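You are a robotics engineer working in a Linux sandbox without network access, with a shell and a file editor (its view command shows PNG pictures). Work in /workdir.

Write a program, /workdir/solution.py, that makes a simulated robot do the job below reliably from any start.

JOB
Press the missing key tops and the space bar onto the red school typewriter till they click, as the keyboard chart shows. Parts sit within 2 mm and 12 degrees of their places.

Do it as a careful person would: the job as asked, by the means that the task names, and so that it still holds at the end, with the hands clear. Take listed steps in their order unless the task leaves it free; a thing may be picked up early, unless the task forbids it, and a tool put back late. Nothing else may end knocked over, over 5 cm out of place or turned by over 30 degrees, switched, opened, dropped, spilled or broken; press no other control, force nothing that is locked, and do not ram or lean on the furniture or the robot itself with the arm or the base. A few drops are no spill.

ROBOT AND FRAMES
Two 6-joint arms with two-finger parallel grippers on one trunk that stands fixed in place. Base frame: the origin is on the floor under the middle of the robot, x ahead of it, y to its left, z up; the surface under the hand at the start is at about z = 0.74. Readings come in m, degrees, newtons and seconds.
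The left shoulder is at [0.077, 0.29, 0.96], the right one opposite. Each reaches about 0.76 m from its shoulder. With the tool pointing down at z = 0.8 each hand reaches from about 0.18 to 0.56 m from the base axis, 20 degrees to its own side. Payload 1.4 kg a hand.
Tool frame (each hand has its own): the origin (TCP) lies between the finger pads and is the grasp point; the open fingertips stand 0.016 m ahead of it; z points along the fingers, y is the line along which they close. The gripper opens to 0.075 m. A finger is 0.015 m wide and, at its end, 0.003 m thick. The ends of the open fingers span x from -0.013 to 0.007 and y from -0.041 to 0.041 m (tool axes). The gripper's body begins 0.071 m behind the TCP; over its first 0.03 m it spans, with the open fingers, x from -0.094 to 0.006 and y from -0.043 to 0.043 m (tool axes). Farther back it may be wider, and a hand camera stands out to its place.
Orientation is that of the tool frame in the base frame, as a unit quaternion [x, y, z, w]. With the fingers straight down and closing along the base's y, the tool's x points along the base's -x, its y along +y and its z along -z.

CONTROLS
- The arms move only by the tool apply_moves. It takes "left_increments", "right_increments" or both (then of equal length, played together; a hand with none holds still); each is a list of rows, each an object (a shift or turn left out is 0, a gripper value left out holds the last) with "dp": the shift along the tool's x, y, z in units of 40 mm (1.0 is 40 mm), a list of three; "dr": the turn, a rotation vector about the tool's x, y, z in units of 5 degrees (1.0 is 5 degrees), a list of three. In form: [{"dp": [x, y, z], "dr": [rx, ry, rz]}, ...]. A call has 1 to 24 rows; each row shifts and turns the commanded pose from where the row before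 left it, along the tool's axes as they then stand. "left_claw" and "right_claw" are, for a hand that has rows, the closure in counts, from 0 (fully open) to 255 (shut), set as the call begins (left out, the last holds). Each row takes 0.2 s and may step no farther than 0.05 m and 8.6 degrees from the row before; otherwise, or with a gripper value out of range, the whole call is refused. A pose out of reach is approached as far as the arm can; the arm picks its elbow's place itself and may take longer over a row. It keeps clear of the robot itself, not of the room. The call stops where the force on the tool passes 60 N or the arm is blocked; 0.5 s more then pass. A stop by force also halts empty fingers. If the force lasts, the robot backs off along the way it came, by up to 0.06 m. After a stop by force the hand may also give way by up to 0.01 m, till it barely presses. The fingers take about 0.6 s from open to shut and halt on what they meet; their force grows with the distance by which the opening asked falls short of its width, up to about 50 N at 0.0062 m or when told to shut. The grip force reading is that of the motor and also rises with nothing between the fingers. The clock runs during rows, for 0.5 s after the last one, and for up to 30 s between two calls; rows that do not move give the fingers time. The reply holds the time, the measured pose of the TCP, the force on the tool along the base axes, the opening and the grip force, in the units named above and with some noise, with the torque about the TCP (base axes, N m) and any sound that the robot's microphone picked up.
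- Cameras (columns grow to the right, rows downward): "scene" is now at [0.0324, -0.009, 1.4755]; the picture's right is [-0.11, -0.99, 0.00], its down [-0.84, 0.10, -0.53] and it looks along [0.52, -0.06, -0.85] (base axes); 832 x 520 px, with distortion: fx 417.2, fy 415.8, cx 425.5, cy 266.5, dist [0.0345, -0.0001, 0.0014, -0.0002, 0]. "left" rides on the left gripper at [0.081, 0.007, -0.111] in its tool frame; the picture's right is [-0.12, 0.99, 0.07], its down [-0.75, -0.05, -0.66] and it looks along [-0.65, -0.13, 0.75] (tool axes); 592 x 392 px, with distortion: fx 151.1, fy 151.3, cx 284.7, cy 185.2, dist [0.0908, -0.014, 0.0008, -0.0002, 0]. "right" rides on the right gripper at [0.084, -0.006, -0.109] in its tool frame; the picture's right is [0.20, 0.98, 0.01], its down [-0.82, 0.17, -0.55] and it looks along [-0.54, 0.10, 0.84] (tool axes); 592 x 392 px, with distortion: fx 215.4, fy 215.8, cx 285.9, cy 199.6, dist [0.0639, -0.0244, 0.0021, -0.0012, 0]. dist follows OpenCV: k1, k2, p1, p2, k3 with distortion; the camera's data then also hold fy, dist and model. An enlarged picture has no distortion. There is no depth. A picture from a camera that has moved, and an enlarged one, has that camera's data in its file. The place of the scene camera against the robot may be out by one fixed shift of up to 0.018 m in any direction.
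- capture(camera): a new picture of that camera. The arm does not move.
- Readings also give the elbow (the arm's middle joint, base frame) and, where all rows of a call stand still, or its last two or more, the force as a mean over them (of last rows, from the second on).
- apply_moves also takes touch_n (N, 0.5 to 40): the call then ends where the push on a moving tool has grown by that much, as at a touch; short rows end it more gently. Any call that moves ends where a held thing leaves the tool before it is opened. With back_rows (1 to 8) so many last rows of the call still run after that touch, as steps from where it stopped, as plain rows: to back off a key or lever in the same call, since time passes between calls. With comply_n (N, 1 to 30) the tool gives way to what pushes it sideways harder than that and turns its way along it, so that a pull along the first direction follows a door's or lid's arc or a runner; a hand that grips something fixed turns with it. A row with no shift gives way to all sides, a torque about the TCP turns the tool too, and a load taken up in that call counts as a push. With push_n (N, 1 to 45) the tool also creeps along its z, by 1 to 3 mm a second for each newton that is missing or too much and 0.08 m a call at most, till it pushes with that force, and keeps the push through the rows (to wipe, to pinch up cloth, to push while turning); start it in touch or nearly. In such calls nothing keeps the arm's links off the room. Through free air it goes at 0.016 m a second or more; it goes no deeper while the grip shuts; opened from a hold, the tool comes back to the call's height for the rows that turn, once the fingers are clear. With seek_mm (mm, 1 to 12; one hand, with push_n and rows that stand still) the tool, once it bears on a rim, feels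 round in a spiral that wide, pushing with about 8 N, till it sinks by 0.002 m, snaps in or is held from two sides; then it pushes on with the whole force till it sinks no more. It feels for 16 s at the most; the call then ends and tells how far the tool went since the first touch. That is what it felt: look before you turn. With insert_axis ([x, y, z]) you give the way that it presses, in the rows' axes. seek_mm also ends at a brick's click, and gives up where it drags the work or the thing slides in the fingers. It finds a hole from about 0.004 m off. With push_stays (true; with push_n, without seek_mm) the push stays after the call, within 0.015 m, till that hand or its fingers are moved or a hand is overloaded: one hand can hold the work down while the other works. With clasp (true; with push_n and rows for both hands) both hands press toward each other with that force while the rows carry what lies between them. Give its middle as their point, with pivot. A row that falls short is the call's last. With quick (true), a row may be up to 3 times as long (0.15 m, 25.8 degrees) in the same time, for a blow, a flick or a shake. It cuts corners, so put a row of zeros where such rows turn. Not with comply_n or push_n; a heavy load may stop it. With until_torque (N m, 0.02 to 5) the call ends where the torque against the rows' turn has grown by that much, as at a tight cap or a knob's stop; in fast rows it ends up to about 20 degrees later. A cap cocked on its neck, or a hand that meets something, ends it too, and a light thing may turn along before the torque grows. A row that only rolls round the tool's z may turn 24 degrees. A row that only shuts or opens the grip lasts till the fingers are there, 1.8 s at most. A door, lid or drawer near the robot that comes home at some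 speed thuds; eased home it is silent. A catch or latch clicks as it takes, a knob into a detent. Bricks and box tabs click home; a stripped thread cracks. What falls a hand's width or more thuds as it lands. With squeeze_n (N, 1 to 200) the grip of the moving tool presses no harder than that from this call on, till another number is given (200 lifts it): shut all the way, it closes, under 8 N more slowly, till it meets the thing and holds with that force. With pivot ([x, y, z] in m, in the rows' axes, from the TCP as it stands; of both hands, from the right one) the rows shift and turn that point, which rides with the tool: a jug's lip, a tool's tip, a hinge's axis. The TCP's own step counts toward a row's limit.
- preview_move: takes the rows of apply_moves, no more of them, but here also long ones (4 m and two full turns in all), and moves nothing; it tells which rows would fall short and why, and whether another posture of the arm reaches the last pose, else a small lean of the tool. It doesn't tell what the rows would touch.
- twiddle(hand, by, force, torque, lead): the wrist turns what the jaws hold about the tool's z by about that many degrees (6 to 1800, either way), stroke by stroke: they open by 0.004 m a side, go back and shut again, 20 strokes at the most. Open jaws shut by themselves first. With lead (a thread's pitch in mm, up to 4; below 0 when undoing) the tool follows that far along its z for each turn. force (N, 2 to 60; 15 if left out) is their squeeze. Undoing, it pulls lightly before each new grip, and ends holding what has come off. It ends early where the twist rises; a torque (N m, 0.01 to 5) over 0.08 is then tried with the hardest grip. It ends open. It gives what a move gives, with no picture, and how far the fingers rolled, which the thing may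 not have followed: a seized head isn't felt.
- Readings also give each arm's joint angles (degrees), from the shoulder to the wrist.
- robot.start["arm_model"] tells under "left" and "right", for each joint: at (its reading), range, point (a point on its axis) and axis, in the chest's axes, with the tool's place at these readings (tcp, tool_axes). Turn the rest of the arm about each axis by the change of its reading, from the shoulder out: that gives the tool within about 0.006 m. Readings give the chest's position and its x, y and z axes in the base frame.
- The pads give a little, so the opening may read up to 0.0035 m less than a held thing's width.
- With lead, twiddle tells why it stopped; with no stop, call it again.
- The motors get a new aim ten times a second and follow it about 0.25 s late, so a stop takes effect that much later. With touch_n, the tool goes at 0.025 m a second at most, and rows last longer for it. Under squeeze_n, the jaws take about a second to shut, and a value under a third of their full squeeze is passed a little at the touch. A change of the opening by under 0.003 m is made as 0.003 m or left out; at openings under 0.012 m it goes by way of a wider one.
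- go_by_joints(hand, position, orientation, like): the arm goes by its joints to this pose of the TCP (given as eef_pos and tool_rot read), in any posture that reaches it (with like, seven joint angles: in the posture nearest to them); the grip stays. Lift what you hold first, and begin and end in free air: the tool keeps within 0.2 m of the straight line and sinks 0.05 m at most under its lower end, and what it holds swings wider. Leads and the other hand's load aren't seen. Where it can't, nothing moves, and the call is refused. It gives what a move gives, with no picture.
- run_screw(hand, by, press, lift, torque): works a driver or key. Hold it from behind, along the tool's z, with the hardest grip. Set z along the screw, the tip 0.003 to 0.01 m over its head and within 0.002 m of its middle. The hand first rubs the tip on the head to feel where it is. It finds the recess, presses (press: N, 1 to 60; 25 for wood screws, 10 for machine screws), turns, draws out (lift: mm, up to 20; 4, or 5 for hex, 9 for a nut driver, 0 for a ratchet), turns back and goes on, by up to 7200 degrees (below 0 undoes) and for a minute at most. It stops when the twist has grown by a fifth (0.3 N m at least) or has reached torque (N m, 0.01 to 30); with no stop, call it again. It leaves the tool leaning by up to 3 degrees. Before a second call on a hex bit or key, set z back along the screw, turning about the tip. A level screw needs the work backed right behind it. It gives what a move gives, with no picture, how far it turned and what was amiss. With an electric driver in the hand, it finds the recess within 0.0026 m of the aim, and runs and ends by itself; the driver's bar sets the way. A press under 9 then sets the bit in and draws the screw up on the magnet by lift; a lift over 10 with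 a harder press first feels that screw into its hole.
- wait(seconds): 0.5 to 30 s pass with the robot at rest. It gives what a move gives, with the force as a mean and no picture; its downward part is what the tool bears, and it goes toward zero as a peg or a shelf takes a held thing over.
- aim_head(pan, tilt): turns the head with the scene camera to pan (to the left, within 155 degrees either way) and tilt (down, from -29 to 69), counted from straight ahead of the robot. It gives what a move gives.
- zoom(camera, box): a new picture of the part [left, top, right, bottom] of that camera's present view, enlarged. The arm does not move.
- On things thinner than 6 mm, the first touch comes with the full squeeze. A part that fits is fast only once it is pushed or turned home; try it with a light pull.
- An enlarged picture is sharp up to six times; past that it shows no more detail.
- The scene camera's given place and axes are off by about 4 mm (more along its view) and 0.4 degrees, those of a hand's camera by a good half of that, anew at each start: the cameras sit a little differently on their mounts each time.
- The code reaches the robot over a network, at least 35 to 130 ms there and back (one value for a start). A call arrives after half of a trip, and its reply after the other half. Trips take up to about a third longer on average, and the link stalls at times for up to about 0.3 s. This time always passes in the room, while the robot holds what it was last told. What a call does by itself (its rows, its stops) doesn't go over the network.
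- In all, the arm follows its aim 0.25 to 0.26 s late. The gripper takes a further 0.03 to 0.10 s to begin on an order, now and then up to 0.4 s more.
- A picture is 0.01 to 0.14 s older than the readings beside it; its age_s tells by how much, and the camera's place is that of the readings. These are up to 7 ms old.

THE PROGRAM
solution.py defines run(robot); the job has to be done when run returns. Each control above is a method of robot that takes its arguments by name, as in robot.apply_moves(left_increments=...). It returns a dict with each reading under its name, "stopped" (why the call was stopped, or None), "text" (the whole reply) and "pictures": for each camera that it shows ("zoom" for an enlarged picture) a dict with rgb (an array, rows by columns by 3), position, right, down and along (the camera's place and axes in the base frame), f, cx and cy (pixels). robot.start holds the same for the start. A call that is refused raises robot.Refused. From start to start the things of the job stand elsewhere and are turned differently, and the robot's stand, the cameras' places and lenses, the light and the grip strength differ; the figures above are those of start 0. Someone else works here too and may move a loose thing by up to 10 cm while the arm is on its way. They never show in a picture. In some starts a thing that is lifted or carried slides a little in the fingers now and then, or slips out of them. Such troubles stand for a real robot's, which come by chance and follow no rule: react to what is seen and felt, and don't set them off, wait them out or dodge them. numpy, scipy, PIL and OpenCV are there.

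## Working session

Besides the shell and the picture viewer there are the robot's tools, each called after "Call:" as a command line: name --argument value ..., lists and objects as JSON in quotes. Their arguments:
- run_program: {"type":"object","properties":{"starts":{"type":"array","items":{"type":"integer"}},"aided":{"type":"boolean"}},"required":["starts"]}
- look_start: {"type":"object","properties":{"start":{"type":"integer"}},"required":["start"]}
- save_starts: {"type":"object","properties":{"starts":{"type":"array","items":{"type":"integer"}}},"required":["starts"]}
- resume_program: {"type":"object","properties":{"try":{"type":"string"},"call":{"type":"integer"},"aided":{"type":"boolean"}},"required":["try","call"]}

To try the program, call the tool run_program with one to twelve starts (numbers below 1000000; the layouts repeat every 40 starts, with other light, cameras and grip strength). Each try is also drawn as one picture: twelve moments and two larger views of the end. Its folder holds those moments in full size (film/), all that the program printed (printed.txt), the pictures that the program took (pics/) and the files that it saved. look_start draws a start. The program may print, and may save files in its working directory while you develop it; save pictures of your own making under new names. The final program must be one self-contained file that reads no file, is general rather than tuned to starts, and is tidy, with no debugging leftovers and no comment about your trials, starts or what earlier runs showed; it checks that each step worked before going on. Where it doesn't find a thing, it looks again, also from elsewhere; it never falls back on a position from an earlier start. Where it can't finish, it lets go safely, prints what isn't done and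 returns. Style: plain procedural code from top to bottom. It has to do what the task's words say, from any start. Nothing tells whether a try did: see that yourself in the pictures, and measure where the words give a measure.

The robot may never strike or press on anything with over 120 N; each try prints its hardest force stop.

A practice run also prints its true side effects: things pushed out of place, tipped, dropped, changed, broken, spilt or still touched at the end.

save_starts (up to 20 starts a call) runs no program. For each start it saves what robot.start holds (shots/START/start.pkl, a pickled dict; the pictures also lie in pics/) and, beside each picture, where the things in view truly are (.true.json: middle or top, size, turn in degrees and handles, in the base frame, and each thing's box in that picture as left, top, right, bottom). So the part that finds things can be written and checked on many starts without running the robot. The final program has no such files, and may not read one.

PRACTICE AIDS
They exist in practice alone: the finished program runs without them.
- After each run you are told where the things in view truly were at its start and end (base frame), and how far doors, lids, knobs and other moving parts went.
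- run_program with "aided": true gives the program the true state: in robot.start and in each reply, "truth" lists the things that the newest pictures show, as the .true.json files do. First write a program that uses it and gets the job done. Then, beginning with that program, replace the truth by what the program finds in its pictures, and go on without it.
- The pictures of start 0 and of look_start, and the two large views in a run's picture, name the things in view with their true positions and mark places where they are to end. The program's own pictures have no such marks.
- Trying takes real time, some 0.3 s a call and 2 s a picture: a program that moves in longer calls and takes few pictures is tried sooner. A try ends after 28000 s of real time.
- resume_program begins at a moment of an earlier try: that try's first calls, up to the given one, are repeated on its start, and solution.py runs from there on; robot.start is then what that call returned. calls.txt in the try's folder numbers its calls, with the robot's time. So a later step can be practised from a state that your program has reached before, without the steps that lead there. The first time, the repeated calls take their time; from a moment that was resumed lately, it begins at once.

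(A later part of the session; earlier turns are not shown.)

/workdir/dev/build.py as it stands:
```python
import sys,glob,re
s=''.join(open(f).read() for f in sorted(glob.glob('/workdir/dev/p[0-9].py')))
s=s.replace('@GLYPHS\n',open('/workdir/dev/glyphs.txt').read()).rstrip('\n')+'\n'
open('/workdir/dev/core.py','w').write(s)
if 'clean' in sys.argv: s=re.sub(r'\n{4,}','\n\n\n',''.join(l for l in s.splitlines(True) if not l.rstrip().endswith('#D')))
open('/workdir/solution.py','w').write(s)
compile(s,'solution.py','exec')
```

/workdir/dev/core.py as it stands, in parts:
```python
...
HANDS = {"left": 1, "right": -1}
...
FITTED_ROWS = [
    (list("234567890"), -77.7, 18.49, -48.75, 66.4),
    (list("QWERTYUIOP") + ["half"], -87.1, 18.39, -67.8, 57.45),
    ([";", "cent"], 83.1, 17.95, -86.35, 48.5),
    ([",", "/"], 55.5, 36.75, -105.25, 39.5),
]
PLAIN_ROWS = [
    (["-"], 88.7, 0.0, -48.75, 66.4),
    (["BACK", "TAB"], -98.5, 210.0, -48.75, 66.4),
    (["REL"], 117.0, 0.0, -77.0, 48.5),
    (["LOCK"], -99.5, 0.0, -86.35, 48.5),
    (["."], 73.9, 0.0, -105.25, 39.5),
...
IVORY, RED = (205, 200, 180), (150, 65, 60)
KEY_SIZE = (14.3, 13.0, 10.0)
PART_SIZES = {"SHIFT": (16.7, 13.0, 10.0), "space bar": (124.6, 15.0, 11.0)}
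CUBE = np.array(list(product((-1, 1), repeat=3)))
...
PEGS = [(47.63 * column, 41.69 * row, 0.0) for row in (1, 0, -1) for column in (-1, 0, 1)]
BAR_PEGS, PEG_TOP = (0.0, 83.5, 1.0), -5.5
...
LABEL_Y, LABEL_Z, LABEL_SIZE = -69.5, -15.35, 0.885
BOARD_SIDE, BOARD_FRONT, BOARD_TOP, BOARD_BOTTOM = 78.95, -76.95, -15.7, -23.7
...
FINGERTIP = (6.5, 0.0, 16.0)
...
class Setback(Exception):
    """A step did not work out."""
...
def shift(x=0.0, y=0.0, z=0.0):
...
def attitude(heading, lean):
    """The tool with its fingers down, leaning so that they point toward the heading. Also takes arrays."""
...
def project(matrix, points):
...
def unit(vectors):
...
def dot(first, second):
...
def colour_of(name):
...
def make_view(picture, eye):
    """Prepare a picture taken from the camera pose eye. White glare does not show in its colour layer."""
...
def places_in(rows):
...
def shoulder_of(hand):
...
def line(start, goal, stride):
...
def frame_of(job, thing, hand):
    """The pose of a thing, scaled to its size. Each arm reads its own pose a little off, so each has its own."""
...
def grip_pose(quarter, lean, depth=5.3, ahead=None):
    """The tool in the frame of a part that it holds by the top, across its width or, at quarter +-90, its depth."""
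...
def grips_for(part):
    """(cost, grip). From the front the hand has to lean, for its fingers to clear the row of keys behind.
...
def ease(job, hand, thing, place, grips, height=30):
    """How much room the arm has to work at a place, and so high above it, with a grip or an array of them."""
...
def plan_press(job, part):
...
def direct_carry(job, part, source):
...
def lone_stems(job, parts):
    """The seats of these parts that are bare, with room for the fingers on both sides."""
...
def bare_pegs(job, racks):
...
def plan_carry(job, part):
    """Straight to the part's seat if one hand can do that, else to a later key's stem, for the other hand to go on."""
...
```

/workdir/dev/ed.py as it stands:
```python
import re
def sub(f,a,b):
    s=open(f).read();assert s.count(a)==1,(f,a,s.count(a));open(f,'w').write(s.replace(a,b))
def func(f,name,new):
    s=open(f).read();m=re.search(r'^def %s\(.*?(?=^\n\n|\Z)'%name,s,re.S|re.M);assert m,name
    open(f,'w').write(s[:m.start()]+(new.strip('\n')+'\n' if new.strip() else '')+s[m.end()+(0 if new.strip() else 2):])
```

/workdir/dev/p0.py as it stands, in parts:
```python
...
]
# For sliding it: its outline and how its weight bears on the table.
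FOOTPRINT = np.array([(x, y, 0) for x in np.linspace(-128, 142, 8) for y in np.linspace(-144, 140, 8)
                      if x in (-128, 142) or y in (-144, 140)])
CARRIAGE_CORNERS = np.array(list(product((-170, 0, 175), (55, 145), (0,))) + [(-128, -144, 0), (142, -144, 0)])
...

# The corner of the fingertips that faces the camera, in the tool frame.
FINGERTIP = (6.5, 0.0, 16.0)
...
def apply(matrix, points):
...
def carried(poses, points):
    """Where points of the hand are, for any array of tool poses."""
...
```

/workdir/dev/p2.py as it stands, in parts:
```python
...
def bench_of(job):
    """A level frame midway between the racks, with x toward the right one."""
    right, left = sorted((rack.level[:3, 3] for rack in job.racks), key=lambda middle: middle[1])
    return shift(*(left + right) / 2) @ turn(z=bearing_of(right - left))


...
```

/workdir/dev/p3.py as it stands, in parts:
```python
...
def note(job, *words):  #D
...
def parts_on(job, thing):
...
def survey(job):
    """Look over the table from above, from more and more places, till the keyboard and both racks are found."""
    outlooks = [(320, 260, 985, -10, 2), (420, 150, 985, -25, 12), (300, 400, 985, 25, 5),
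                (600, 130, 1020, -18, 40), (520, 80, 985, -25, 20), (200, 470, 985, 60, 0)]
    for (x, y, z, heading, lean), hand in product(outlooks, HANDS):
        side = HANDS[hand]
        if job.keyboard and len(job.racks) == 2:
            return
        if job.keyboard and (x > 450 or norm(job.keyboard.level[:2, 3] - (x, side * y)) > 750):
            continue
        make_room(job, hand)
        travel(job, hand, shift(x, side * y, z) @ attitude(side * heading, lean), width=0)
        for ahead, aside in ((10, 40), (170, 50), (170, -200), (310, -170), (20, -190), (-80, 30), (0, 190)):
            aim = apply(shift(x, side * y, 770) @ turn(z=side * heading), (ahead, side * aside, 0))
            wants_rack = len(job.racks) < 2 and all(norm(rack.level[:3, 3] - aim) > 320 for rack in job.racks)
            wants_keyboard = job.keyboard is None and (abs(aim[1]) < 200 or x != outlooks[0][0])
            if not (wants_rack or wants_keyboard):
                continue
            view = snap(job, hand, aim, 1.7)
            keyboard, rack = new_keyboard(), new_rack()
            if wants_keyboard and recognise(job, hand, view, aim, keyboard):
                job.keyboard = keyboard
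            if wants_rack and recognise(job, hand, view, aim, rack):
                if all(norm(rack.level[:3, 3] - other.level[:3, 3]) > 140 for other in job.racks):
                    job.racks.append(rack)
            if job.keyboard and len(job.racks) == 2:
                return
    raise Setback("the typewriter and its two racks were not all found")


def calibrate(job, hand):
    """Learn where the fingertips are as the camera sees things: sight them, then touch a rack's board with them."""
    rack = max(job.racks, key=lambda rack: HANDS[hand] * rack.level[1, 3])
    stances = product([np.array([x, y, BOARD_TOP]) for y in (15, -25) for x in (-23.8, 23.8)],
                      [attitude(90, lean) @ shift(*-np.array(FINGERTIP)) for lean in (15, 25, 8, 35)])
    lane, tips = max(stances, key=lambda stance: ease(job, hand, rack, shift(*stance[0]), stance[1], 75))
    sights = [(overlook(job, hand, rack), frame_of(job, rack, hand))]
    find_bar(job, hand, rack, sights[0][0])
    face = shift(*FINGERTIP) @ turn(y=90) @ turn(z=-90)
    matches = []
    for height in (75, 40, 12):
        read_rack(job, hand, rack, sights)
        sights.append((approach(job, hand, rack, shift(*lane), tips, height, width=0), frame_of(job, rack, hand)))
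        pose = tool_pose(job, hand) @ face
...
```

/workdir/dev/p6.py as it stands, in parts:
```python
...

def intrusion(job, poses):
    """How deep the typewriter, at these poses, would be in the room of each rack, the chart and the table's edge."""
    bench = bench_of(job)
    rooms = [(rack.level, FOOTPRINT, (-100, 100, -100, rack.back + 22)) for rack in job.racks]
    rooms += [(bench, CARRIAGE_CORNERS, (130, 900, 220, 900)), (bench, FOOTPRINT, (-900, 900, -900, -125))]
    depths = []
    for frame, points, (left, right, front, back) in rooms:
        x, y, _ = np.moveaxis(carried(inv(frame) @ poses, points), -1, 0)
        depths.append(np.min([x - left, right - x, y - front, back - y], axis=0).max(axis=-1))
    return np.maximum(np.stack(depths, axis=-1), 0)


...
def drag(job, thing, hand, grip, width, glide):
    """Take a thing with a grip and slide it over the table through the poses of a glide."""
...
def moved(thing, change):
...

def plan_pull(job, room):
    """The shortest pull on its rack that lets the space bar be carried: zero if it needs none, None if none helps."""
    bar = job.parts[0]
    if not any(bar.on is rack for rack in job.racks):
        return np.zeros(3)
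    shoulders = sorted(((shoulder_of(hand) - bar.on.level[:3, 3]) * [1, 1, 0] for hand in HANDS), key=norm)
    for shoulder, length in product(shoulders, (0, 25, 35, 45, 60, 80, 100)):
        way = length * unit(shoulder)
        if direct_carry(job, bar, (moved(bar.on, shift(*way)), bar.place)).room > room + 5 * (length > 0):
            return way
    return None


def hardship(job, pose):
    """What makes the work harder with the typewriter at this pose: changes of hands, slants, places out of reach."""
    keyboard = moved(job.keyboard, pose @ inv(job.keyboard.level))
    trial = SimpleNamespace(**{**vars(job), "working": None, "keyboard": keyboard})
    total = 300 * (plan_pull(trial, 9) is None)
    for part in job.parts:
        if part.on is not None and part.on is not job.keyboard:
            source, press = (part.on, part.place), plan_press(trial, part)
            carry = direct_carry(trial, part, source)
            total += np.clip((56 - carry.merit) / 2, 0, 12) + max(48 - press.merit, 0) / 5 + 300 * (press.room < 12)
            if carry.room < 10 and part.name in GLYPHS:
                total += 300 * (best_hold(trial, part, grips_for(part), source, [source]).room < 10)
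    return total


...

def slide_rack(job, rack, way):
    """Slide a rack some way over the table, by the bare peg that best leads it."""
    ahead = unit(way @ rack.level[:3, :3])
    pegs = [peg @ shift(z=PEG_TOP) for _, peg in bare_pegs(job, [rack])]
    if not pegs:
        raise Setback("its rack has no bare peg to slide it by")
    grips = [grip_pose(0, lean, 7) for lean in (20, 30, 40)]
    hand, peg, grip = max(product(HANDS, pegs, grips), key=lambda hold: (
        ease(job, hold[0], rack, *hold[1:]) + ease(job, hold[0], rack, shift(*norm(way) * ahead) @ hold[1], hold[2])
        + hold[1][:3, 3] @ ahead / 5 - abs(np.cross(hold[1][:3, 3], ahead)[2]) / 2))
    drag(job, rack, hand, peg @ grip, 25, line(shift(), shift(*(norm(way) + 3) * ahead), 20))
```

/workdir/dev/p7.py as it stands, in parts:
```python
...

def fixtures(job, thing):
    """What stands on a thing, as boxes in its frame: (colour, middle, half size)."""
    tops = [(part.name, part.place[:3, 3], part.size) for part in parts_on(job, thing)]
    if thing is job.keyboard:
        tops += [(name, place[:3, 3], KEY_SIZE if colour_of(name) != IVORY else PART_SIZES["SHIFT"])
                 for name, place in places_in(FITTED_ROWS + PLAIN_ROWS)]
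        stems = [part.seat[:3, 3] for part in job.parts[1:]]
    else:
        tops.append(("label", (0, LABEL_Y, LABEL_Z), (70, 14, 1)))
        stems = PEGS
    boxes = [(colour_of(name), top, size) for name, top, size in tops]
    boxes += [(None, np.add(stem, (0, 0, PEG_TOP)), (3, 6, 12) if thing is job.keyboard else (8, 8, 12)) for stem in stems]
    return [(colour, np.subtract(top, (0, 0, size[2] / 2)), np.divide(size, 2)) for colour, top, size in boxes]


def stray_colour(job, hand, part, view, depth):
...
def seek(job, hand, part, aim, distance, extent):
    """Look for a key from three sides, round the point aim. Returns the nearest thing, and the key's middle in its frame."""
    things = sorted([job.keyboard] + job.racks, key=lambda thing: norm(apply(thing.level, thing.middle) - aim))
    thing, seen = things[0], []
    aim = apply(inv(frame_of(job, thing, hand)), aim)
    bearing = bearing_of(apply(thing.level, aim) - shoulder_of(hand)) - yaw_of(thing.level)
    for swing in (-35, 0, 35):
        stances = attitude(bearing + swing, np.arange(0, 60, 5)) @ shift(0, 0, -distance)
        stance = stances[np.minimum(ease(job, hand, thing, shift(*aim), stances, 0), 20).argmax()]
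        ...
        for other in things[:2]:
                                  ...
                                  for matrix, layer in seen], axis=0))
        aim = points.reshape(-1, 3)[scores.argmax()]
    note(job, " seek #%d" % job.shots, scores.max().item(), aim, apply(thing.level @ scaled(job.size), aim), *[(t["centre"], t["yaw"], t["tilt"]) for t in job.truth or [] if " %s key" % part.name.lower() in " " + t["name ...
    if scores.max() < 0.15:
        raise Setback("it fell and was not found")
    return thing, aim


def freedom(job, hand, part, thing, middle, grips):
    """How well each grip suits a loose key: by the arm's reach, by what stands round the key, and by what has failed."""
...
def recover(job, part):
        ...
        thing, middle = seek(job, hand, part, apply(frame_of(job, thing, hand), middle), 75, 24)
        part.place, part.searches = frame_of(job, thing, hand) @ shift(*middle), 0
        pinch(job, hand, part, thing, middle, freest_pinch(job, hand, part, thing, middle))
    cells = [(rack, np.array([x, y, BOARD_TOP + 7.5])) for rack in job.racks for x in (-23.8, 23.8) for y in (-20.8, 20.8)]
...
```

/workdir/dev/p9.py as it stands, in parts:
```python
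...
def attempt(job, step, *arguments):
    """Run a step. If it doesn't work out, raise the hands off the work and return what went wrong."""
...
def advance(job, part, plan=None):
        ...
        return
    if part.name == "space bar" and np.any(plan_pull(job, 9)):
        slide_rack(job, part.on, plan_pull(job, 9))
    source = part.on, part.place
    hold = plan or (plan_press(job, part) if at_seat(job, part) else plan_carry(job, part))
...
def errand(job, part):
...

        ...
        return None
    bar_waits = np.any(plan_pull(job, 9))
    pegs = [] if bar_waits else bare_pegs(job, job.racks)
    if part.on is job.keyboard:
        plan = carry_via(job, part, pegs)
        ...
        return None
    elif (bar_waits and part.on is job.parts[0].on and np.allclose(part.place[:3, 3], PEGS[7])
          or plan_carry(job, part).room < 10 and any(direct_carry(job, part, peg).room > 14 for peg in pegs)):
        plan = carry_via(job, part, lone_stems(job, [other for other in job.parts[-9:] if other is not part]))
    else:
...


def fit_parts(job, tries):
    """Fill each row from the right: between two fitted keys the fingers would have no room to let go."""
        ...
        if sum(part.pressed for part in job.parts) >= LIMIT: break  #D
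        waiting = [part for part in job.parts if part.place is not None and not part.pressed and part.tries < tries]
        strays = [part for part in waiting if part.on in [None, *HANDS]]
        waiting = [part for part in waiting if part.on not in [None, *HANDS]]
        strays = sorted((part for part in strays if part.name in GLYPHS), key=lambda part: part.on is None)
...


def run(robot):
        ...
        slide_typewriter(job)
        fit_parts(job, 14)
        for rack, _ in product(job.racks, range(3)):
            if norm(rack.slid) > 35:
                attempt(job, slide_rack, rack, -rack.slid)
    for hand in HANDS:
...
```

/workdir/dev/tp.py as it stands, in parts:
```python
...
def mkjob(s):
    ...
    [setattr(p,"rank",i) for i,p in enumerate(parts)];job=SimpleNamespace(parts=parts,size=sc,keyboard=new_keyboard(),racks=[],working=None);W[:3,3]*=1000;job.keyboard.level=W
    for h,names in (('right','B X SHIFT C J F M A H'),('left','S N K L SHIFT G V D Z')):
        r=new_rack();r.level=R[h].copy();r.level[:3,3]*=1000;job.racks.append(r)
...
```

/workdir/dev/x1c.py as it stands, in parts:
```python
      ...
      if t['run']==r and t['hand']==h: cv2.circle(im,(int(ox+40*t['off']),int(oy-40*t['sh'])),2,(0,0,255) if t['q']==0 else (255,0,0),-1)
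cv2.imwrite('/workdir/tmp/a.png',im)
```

```bash
cd /workdir/dev && python3 - <<'EOF'
from ed import *
sub('p3.py','(200, 470, 985, 60, 0)]','(90, 560, 985, 20, 0)]')
sub('p3.py','''    outlooks = [(320, 260, 985, -10, 2), (420, 150, 985, -25, 12), (300, 400, 985, 25, 5),''','''    outlooks = [(320, 260, 985, -10, 2), (420, 150, 985, -25, 12), (300, 400, 985, 25, 5),''')
sub('p3.py','(-80, 30), (0, 190)):','(-80, 30), (0, 190), (-90, -90)):')
sub('p3.py','''[attitude(90, lean) @ shift(*-np.array(FINGERTIP)) for lean in (15, 25, 8, 35)])
    lane, tips = max(stances, key=lambda stance: ease(job, hand, rack, shift(*stance[0]), stance[1], 75))''','''[grip_pose(quarter, lean, 0, 0) for quarter in (0, 45, -45) for lean in (15, 25, 8, 35)])
    lane, tips = max(stances, key=lambda stance: ease(job, hand, rack, shift(*stance[0]), stance[1], 75))''')
EOF
python3 build.py; python3 - <<'EOF'
from tp import *
job=mkjob(17);rack=job.racks[1];rack.level[:3,3]=42,499,761
for lane in ((-23.8,15),(-23.8,-25),(23.8,15),(-23.8,40),(-23.8,21)):
    print(lane,[[int(ease(job,'left',rack,shift(*lane,BOARD_TOP),grip_pose(q,l,0,0),75)) for l in (0,8,15,25)] for q in (-60,-30,0,45,90)])
for i,n in enumerate('S N K L SHIFT G V D Z'.split()):
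    print(n,[[int(ease(job,'left',rack,shift(*PEGS[i]),grip_pose(q,l))) for l in (0,10,24,32)] for q in (-45,0,90,135)])
EOF
```

```text
(-23.8, 15) [[-14, -5, 1, -16], [26, 29, 35, 35], [31, 13, -4, -30], [-6, -34, -62, -87], [6, -16, -33, -53]]
(-23.8, -25) [[-60, -35, -17, -34], [1, -1, -4, -7], [-6, -34, -47, -63], [-6, -34, -62, -106], [-6, -34, -62, -101]]
(23.8, 15) [[-60, -44, -35, -23], [-40, -26, -29, -32], [-6, -34, -62, -88], [-6, -34, -62, -106], [-6, -34, -62, -76]]
(-23.8, 40) [[15, 22, 10, -6], [27, 29, 32, 35], [35, 35, 20, -1], [17, -11, -33, -58], [31, 13, -4, -43]]
(-23.8, 21) [[-7, 2, 3, -13], [26, 29, 32, 35], [35, 20, -2, -23], [-5, -33, -55, -80], [13, -9, -26, -51]]
S [[34, 35, 20, 6], [35, 35, 35, 22], [35, 29, -6, -23], [35, 35, 34, 30]]
N [[-4, 25, 32, 16], [20, 0, -27, -49], [13, -22, -48, -39], [26, -11, -61, -83]]
K [[-48, -34, -19, -16], [-51, -47, -81, -103], [-27, -31, -37, -51], [-50, -105, -110, -129]]
L [[35, 26, 2, -11], [35, 23, -13, -26], [16, -9, -36, -68], [35, 35, 32, 28]]
SHIFT [[-27, -12, -7, -4], [13, -22, -70, -80], [13, -22, -81, -102], [-6, -9, -56, -82]]
G [[-40, -42, -54, -65], [-52, -42, -81, -119], [-35, -42, -55, -82], [-40, -58, -112, -121]]
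V [[-4, 0, -16, -30], [13, -22, -47, -68], [13, -22, -81, -98], [16, 13, 9, 6]]
D [[-40, -42, -46, -43], [-33, -42, -81, -119], [-12, -34, -81, -119], [-40, -42, -54, -65]]
Z [[-47, -47, -54, -65], [-43, -42, -81, -119], [-40, -42, -82, -109], [-49, -49, -54, -65]]
```

```bash
cd /workdir/dev && python3 - <<'EOF'
from ed import *
sub('p3.py','''    stances = product([np.array([x, y, BOARD_TOP]) for y in (15, -25) for x in (-23.8, 23.8)],
                      [grip_pose(quarter, lean, 0, 0) for quarter in (0, 45, -45) for lean in (15, 25, 8, 35)])
    lane, tips = max(stances, key=lambda stance: ease(job, hand, rack, shift(*stance[0]), stance[1], 75))''','''    stances = [(np.array([x, y, BOARD_TOP]), grip_pose(quarter, lean, 0, 0), abs(quarter) * 0.7)
               for y, x, quarter, lean in product((15, -25), (-23.8, 23.8), (0, 30, -30), (15, 25, 8, 35))]
    lane, tips, _ = max(stances, key=lambda stance: ease(job, hand, rack, shift(*stance[0]), stance[1], 75) - stance[2])''')
func('p6.py','plan_pull','''
def to_shoulders(rack):
    return sorted(((shoulder_of(hand) - rack.level[:3, 3]) * [1, 1, 0] for hand in HANDS), key=norm)


def plan_push(job, rack):
    """The way outward for a rack whose keys lie so near a shoulder that the hand has no room above them."""
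    inward = to_shoulders(rack)[0]
    cramped = norm(inward) < 340 and norm(inward + rack.slid) < 240 and bool(parts_on(job, rack))
    return cramped * (inward - 375 * unit(inward))


def plan_pull(job, room):
    """The shortest pull on its rack that lets the space bar be carried: zero if it needs none, None if none helps."""
    bar = job.parts[0]
    if not any(bar.on is rack for rack in job.racks):
        return np.zeros(3)
    for inward, length in product(to_shoulders(bar.on), (0, 25, 35, 45, 60, 80, 100)):
        way = length * unit(inward)
        if direct_carry(job, bar, (moved(bar.on, shift(*way)), bar.place)).room > room + 5 * (length > 0):
            return way
    return None


def plan_slide(job):
    """The rack that has to be slid before the work can go on, and its way, or None."""
    slides = [(rack, plan_push(job, rack)) for rack in job.racks] + [(job.parts[0].on, plan_pull(job, 9))]
    return next((slide for slide in slides if np.any(slide[1])), None)


def lead_of(peg, rack, way):
    """How well a peg suits for sliding its rack: the farther ahead of the middle, and the less beside it, the better."""
    ahead = unit(way @ rack.level[:3, :3])
    return np.dot(peg, ahead) / 5 - abs(np.cross(peg, ahead)[2]) / 2
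''')
sub('p6.py','''            source, press = (part.on, part.place), plan_press(trial, part)
            carry = direct_carry(trial, part, source)
''','''            source = moved(part.on, shift(*plan_push(job, part.on))), part.place
            carry, press = direct_carry(trial, part, source), plan_press(trial, part)
''')
func('p6.py','slide_rack','''
def slide_rack(job, rack, way):
    """Slide a rack some way over the table, by the bare peg that best leads it."""
    goal = shift(*(way + 3 * unit(way)) @ rack.level[:3, :3])
    pegs = [peg @ shift(z=PEG_TOP) for _, peg in bare_pegs(job, [rack])]
    if not pegs:
        raise Setback("its rack has no bare peg to slide it by")
    holds = [(quarter, hand, peg, grip_pose(quarter, lean, 7))
             for quarter, hand, peg, lean in product((0, 35, -35), HANDS, pegs, (20, 30, 40, 10))]
    merits = [2 * min(ease(job, hand, rack, peg, grip), ease(job, hand, rack, goal @ peg, grip))
              + lead_of(peg[:3, 3], rack, way) - abs(quarter) / 2 for quarter, hand, peg, grip in holds]
    _, hand, peg, grip = holds[np.argmax(merits)]
    note(job, "RACK", way, hand, peg[:2, 3], _, max(merits))  #D
    drag(job, rack, hand, peg @ grip, 25, line(shift(), goal, 20))
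''')
sub('p9.py','''    if part.name == "space bar" and np.any(plan_pull(job, 9)):
        slide_rack(job, part.on, plan_pull(job, 9))
''','''    if part.name == "space bar" and plan_slide(job):
        slide_rack(job, *plan_slide(job))
        return
''')
sub('p9.py','''    bar_waits = np.any(plan_pull(job, 9))
    pegs = [] if bar_waits else bare_pegs(job, job.racks)
''','''    slide = plan_slide(job)
    pegs = bare_pegs(job, [rack for rack in job.racks if not slide or rack is not slide[0]])
    handle = slide and part.on is slide[0] and np.allclose(part.place[:3, 3], max(PEGS, key=lambda peg: lead_of(peg, *slide)))
''')
sub('p9.py','''    elif (bar_waits and part.on is job.parts[0].on and np.allclose(part.place[:3, 3], PEGS[7])
          or plan_carry(job, part).room < 10 and any(direct_carry(job, part, peg).room > 14 for peg in pegs)):
''','''    elif handle or plan_carry(job, part).room < 10 and any(direct_carry(job, part, peg).room > 14 for peg in pegs):
''')
sub('p9.py','''attempt(job, slide_rack, rack, -rack.slid)''','''attempt(job, slide_rack, rack, -0.87 * rack.slid)''')
EOF
python3 build.py; python3 tp.py 17 24; python3 - <<'EOF'
from tp import *
for s in range(40):
    job=mkjob(s)
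    r=job.racks[0]
    for way in to_shoulders(r)[:1]:
        print(s,'B X SHIFT C J F M A H'.split()[PEGS.index(max(PEGS,key=lambda p:lead_of(p,r,way)))],end='; ')
EOF
grep -h "at handle \[ *-\?[0-9.]* *-\?[0-9.]* *-" ../runs/0[34]*/log.txt | cut -c1-90 | awk '{print $4,$5,$6,$7}' | sort | uniq -c | sort -rn | head -5; grep -l "at handle \[ *-\?[0-9.]* *-4[0-9.]* " ../runs/0[34]*/log.txt | cut -d/ -f3 | xargs
```

```text
17 129 | l3,-139 q-90 l20 n6/1>(293,475,102) i8 => 27 N V Z SH L K G D S pull 0 7s
24 410 | l3,-139 q-90 l20 n6/1>(583,78,12) i5 => 25 sp pull 80 8s
0 A; 1 M; 2 A; 3 A; 4 J; 5 A; 6 A; 7 A; 8 A; 9 J; 10 A; 11 A; 12 H; 13 A; 14 A; 15 J; 16 A; 17 C; 18 A; 19 A; 20 A; 21 A; 22 A; 23 A; 24 A; 25 A; 26 A; 27 A; 28 A; 29 J; 30 A; 31 A; 32 A; 33 A; 34 A; 35 A; 36 A; 37 A; 38 A; 39 A;      29 [-153.58 87.5 105.9 ]
     15 [ 12.02 -139.5 31.12]
     11 [ 3.98 -139.5 31.12]
     11 [ 14.55 -139.5 29.25]
     11 [ 1.45 -139.5 29.25]
036_start107 036_start48 036_start63 036_start68 037_start107 037_start61 037_start68
```

```bash
cd /workdir/dev && python3 - <<'EOF'
from ed import *
sub('p6.py','''grips_for(part), source, [source]).room < 10)''','''grips_for(part), source, lone_stems(trial, job.parts[-8::3])).room < 10)''')
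# recovery
func('p7.py','fixtures','''
def fixtures(job, thing):
    """What stands on a thing, as boxes in its frame: (colour, middle, half size)."""
    tops = [(part.name, part.place[:3, 3], part.size) for part in parts_on(job, thing)]
    if thing is job.keyboard:
        tops += [(name, place[:3, 3], KEY_SIZE if colour_of(name) != IVORY else PART_SIZES["SHIFT"])
                 for name, place in places_in(FITTED_ROWS + PLAIN_ROWS)]
        others = [(part.seat[:3, 3] + (0, 0, PEG_TOP), (3, 6, 12)) for part in job.parts[1:]] + KEYBOARD_RIM
    else:
        tops.append(("label", (0, LABEL_Y, LABEL_Z), (70, 14, 1)))
        others = [(np.add(peg, (0, 0, PEG_TOP)), (8, 8, 12)) for peg in PEGS]
        others.append(((0, (BOARD_FRONT + thing.back) / 2, BOARD_TOP - 3), (2 * BOARD_SIDE, thing.back - BOARD_FRONT, 5)))
    boxes = [(colour_of(name), top, size) for name, top, size in tops] + [(None, *box) for box in others]
    return [(colour, np.subtract(top, (0, 0, size[2] / 2)), np.divide(size, 2)) for colour, top, size in boxes]
''')
EOF
cd ..; python3 dev/sh.py 2 700 042_start151 405 412 413 414; ls runs/042_start151/film
```

```text
00_0s.png
01_47s.png
02_119s.png
03_186s.png
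04_293s.png
05_559s.png
06_688s.png
07_946s.png
08_1165s.png
09_1435s.png
10_1961s.png
11_2068s.png
```

```bash
cd /workdir/dev && cat > ov.py <<'EOF'
import sys,pickle,glob,json
from core import *
RIM=[((7,-139,31),(270,14,31)),((-121,-110,44),(16,50,44)),((136,-110,44),(16,50,44)),((-121,-60,66),(16,50,66)),((136,-60,66),(16,50,66)),((7,53,85),(272,176,85))]
def draw(run,ns):
    f=open('/workdir/runs/%s/dump.pkl'%run,'rb');D={}
    while 1:
        try:d=pickle.load(f)
        except EOFError:break
        D.setdefault(d['n'],{}).update(d)
    pics=sorted(glob.glob('/workdir/runs/%s/pics/*zoom*.png'%run),key=lambda p:int(p.split('/')[-1].split('_')[0]));out=[]
    for n in ns:
        im=cv2.imread(pics[n-1]);j=json.load(open(pics[n-1][:-4]+'.json'));j['rgb']=im[...,::-1].copy()
        v=make_view(j,D[n]['eye']);P=D[n]['pose']
        for top,size in RIM:
            pts=project(v.matrix@P,np.subtract(top,(0,0,size[2]/2))+CUBE*np.divide(size,2))
            for a in range(8):
                for b in (1,2,4):
                    if not a&b: cv2.line(im,tuple(np.int32(pts[a])),tuple(np.int32(pts[a|b])),(0,255,0))
        out.append(cv2.resize(im,(790,523)))
    return np.hstack(out)
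import re
L=open('/workdir/runs/042_start123/log.txt').read()
ns=[int(x) for x in re.findall(r'overlook \w+ #(\d+) \(\d+, \d+, 0,',L)];print(ns)
cv2.imwrite('/workdir/tmp/a.png',draw('042_start123',[ns[0],ns[-1]]))
EOF
python3 ov.py
```

```text
[26, 35, 36, 48, 49, 58, 59, 71, 72, 84, 85, 97, 98, 110, 111, 120, 121, 130, 131, 140, 141, 742]
```

View /workdir/tmp/a.png

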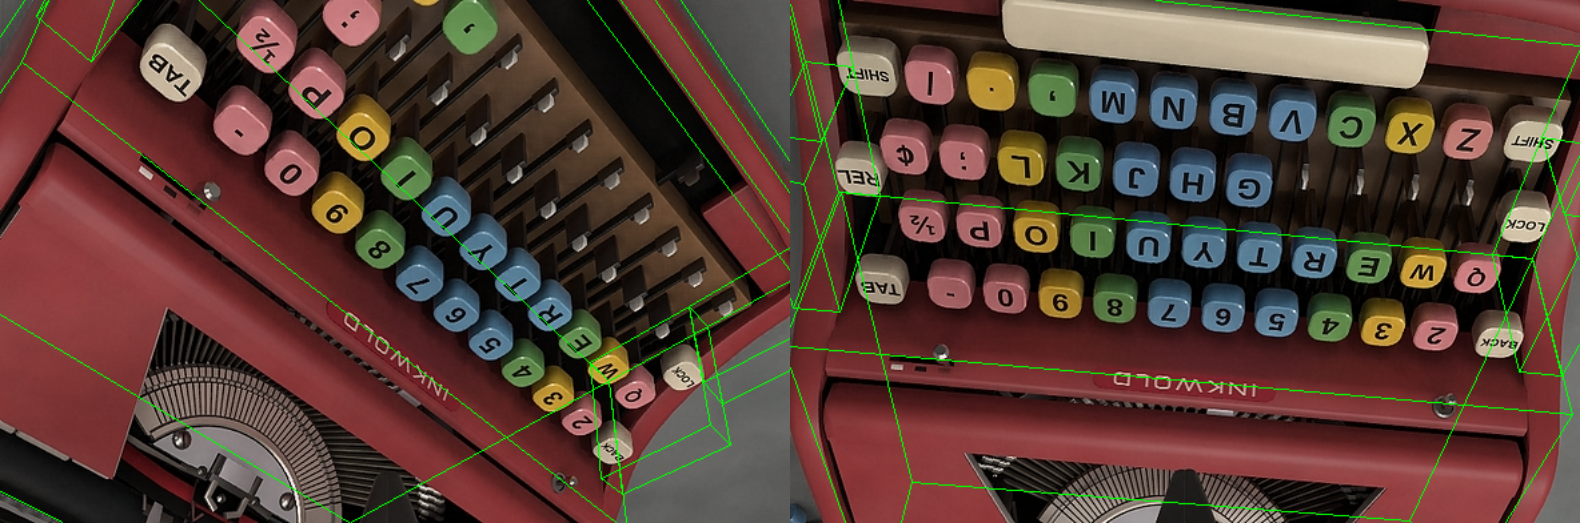

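```bash
cd /workdir/dev && python3 - <<'EOF'
from ed import *
sub('p0.py','''# For sliding it: its outline''','''# Its housing more closely, for the fingers: middle of the top and size of each box.
HOUSING = [((8, -139, 27), (256, 14, 27)), ((8, 53, 85), (262, 176, 85))] + [
    ((x, y, top), (14, 50, top)) for x in (-114, 130) for y, top in ((-110, 40), (-60, 62))]
# For sliding it: its outline''')
sub('p7.py','KEYBOARD_RIM','HOUSING')
sub('p0.py','''# The corner of the fingertips''','''# The room of the chart, seen from midway between the racks: left, right, front, back.
CHART_ROOM = (130, 900, 220, 900)

# The corner of the fingertips''')
sub('p6.py','(130, 900, 220, 900)','CHART_ROOM')
func('p6.py','intrusion','''
def depth_in(room, points):
    (left, right, front, back), x, y = room, points[..., 0], points[..., 1]
    return np.min([x - left, right - x, y - front, back - y], axis=0)


def intrusion(job, poses):
    """How deep the typewriter, at these poses, would be in the room of each rack, the chart and the table's edge."""
    bench = bench_of(job)
    rooms = [(rack.level, FOOTPRINT, (-100, 100, -100, rack.back + 22)) for rack in job.racks]
    rooms += [(bench, CARRIAGE_CORNERS, CHART_ROOM), (bench, FOOTPRINT, (-900, 900, -900, -125))]
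    depths = [depth_in(room, carried(inv(frame) @ poses, points)).max(axis=-1) for frame, points, room in rooms]
    return np.maximum(np.stack(depths, axis=-1), 0)
''')
sub('p2.py','''sorted((rack.level[:3, 3] for rack in job.racks)''','''sorted((rack.level[:3, 3] - rack.slid for rack in job.racks)''')
sub('p7.py','''        aim = points.reshape(-1, 3)[scores.argmax()]
''','''        scores *= depth_in(CHART_ROOM, apply(inv(bench_of(job)) @ thing.level, points)) < 0
        aim = points.reshape(-1, 3)[scores.argmax()]
''')
sub('p7.py','''        raise Setback("it fell and was not found")
    return thing, aim
''','''        raise Setback("it fell and was not found")
    if scores.max() > 0.36:
        part.place, part.searches = frame_of(job, thing, hand) @ shift(*aim), 0
    return thing, aim
''')
sub('p7.py','''        part.place, part.searches = frame_of(job, thing, hand) @ shift(*middle), 0
        pinch''','''        pinch''')
sub('p9.py','''        waiting = [part for part in job.parts if part.place is not None and not part.pressed and part.tries < tries]
''','''        waiting = [part for part in job.parts if part.place is not None and not part.pressed
                   and part.tries < (14 if part.on is None else 18)]
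''')
sub('p9.py','def fit_parts(job, tries):','def fit_parts(job):')
sub('p9.py','fit_parts(job, 14)','fit_parts(job)')
EOF
python3 build.py; python3 - <<'EOF'
from tp import *
job=mkjob(3);b=inv(bench_of(job));print(apply(b,[(611,-445,782),(595,-198,739)]))
EOF
(python3 tp.py 17 24 3 14 16 27 37 > /tmp/a.txt &  python3 tp.py 8 20 21 23 28 29 30 19 33 > /tmp/b.txt; wait; cat /tmp/a.txt /tmp/b.txt | sed -E 's/\|[^|=]*\|/||/g; s/\|[^|=]*\|/||/g')
```

```text
[[503.86 229.58  25.5 ]
 [256.73 215.72 -17.5 ]]
17 2829 | l3,-139 q-90 l20 n6/1>(293,475,102) i8 => 27 N V Z SH L K G D S pull 0 9s
24 2810 | l3,-139 q-90 l20 n6/1>(583,78,12) i5 => 25 sp pull 80 10s
3 3605 || r167,87 q90 l40 n8/2>(552,70,-28) i0 | l3,-139 q-90 l20 n8/1>(452,30,0) i0 => 5  pull 0 12s
14 120 || r166,87 q90 l30 n10/3>(576,95,-57) i0 || r14,-139 q90 l40 n7/1>(504,41,-11) i1 => 16  pull 0 30s
16 7803 || r169,87 q90 l60 n6/2>(641,66,-23) i0 | l3,-139 q-90 l20 n8/1>(545,17,5) i0 => 20  pull 0 24s
27 7432 || r169,87 q90 l60 n10/2>(657,-46,-27) i0 | r13,-139 q90 l30 n7/1>(544,-59,-6) i0 => 20  pull 0 25s
37 7417 || l10,-139 q90 l10 n10/1>(550,-59,-27) i0 => 13  pull 0 12s
8 195 | r12,-139 q90 l20 n5/1>(569,-62,-15) i22 => 20  pull 0 5s
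20 132 | r12,-139 q90 l20 n4/1>(583,-75,-9) i40 => 26 sp pull 0 10s
21 89 || l1,-139 q-90 l40 n4/1>(585,-14,0) i2 => 24 sp pull 25 17s
23 138 || l2,-139 q-90 l30 n3/1>(568,-73,-12) i0 => 20 sp pull 25 11s
28 101 | l1,-139 q-90 l40 n5/1>(547,-51,-2) i33 => 22 sp pull 25 8s
29 116 | r12,-139 q90 l20 n5/1>(554,-75,-6) i5 => 31  pull 0 11s
30 404 | l3,-139 q-90 l20 n3/1>(584,95,17) i0 => 30 sp pull 0 11s
19 13820 || l-153,87 q-90 l65 n8/6>(710,136,85) i0 || l1,-139 q-90 l40 n10/4>(620,16,60) i0 || l-153,87 q-90 l65 n8/2>(565,-103,16) i0 | l1,-139 q-90 l40 n5/1>(511,-70,-2) i0 => 15  pull 0 62s
33 13231 || l13,-139 q90 l30 n3/4>(530,89,232) i1 || l13,-139 q90 l30 n8/2>(548,40,-61) i0 | r14,-139 q90 l40 n10/1>(477,-22,-19) i0 => 13  pull 0 34s
```

```bash
cd /workdir/dev && python3 - <<'EOF'
from ed import *
sub('p7.py','''        scores *= depth_in(CHART_ROOM, apply(inv(bench_of(job)) @ thing.level, points)) < 0
''','''        on_typewriter = depth_in((-130, 145, -146, 140), apply(inv(job.keyboard.level) @ thing.level, points)) > 0
        on_chart = depth_in(CHART_ROOM, apply(inv(bench_of(job)) @ thing.level, points)) > 0
        scores *= on_typewriter | (points[..., 2] < floor + 28) & ~on_chart
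''')
EOF
python3 build.py
```

```text
(no output)
```

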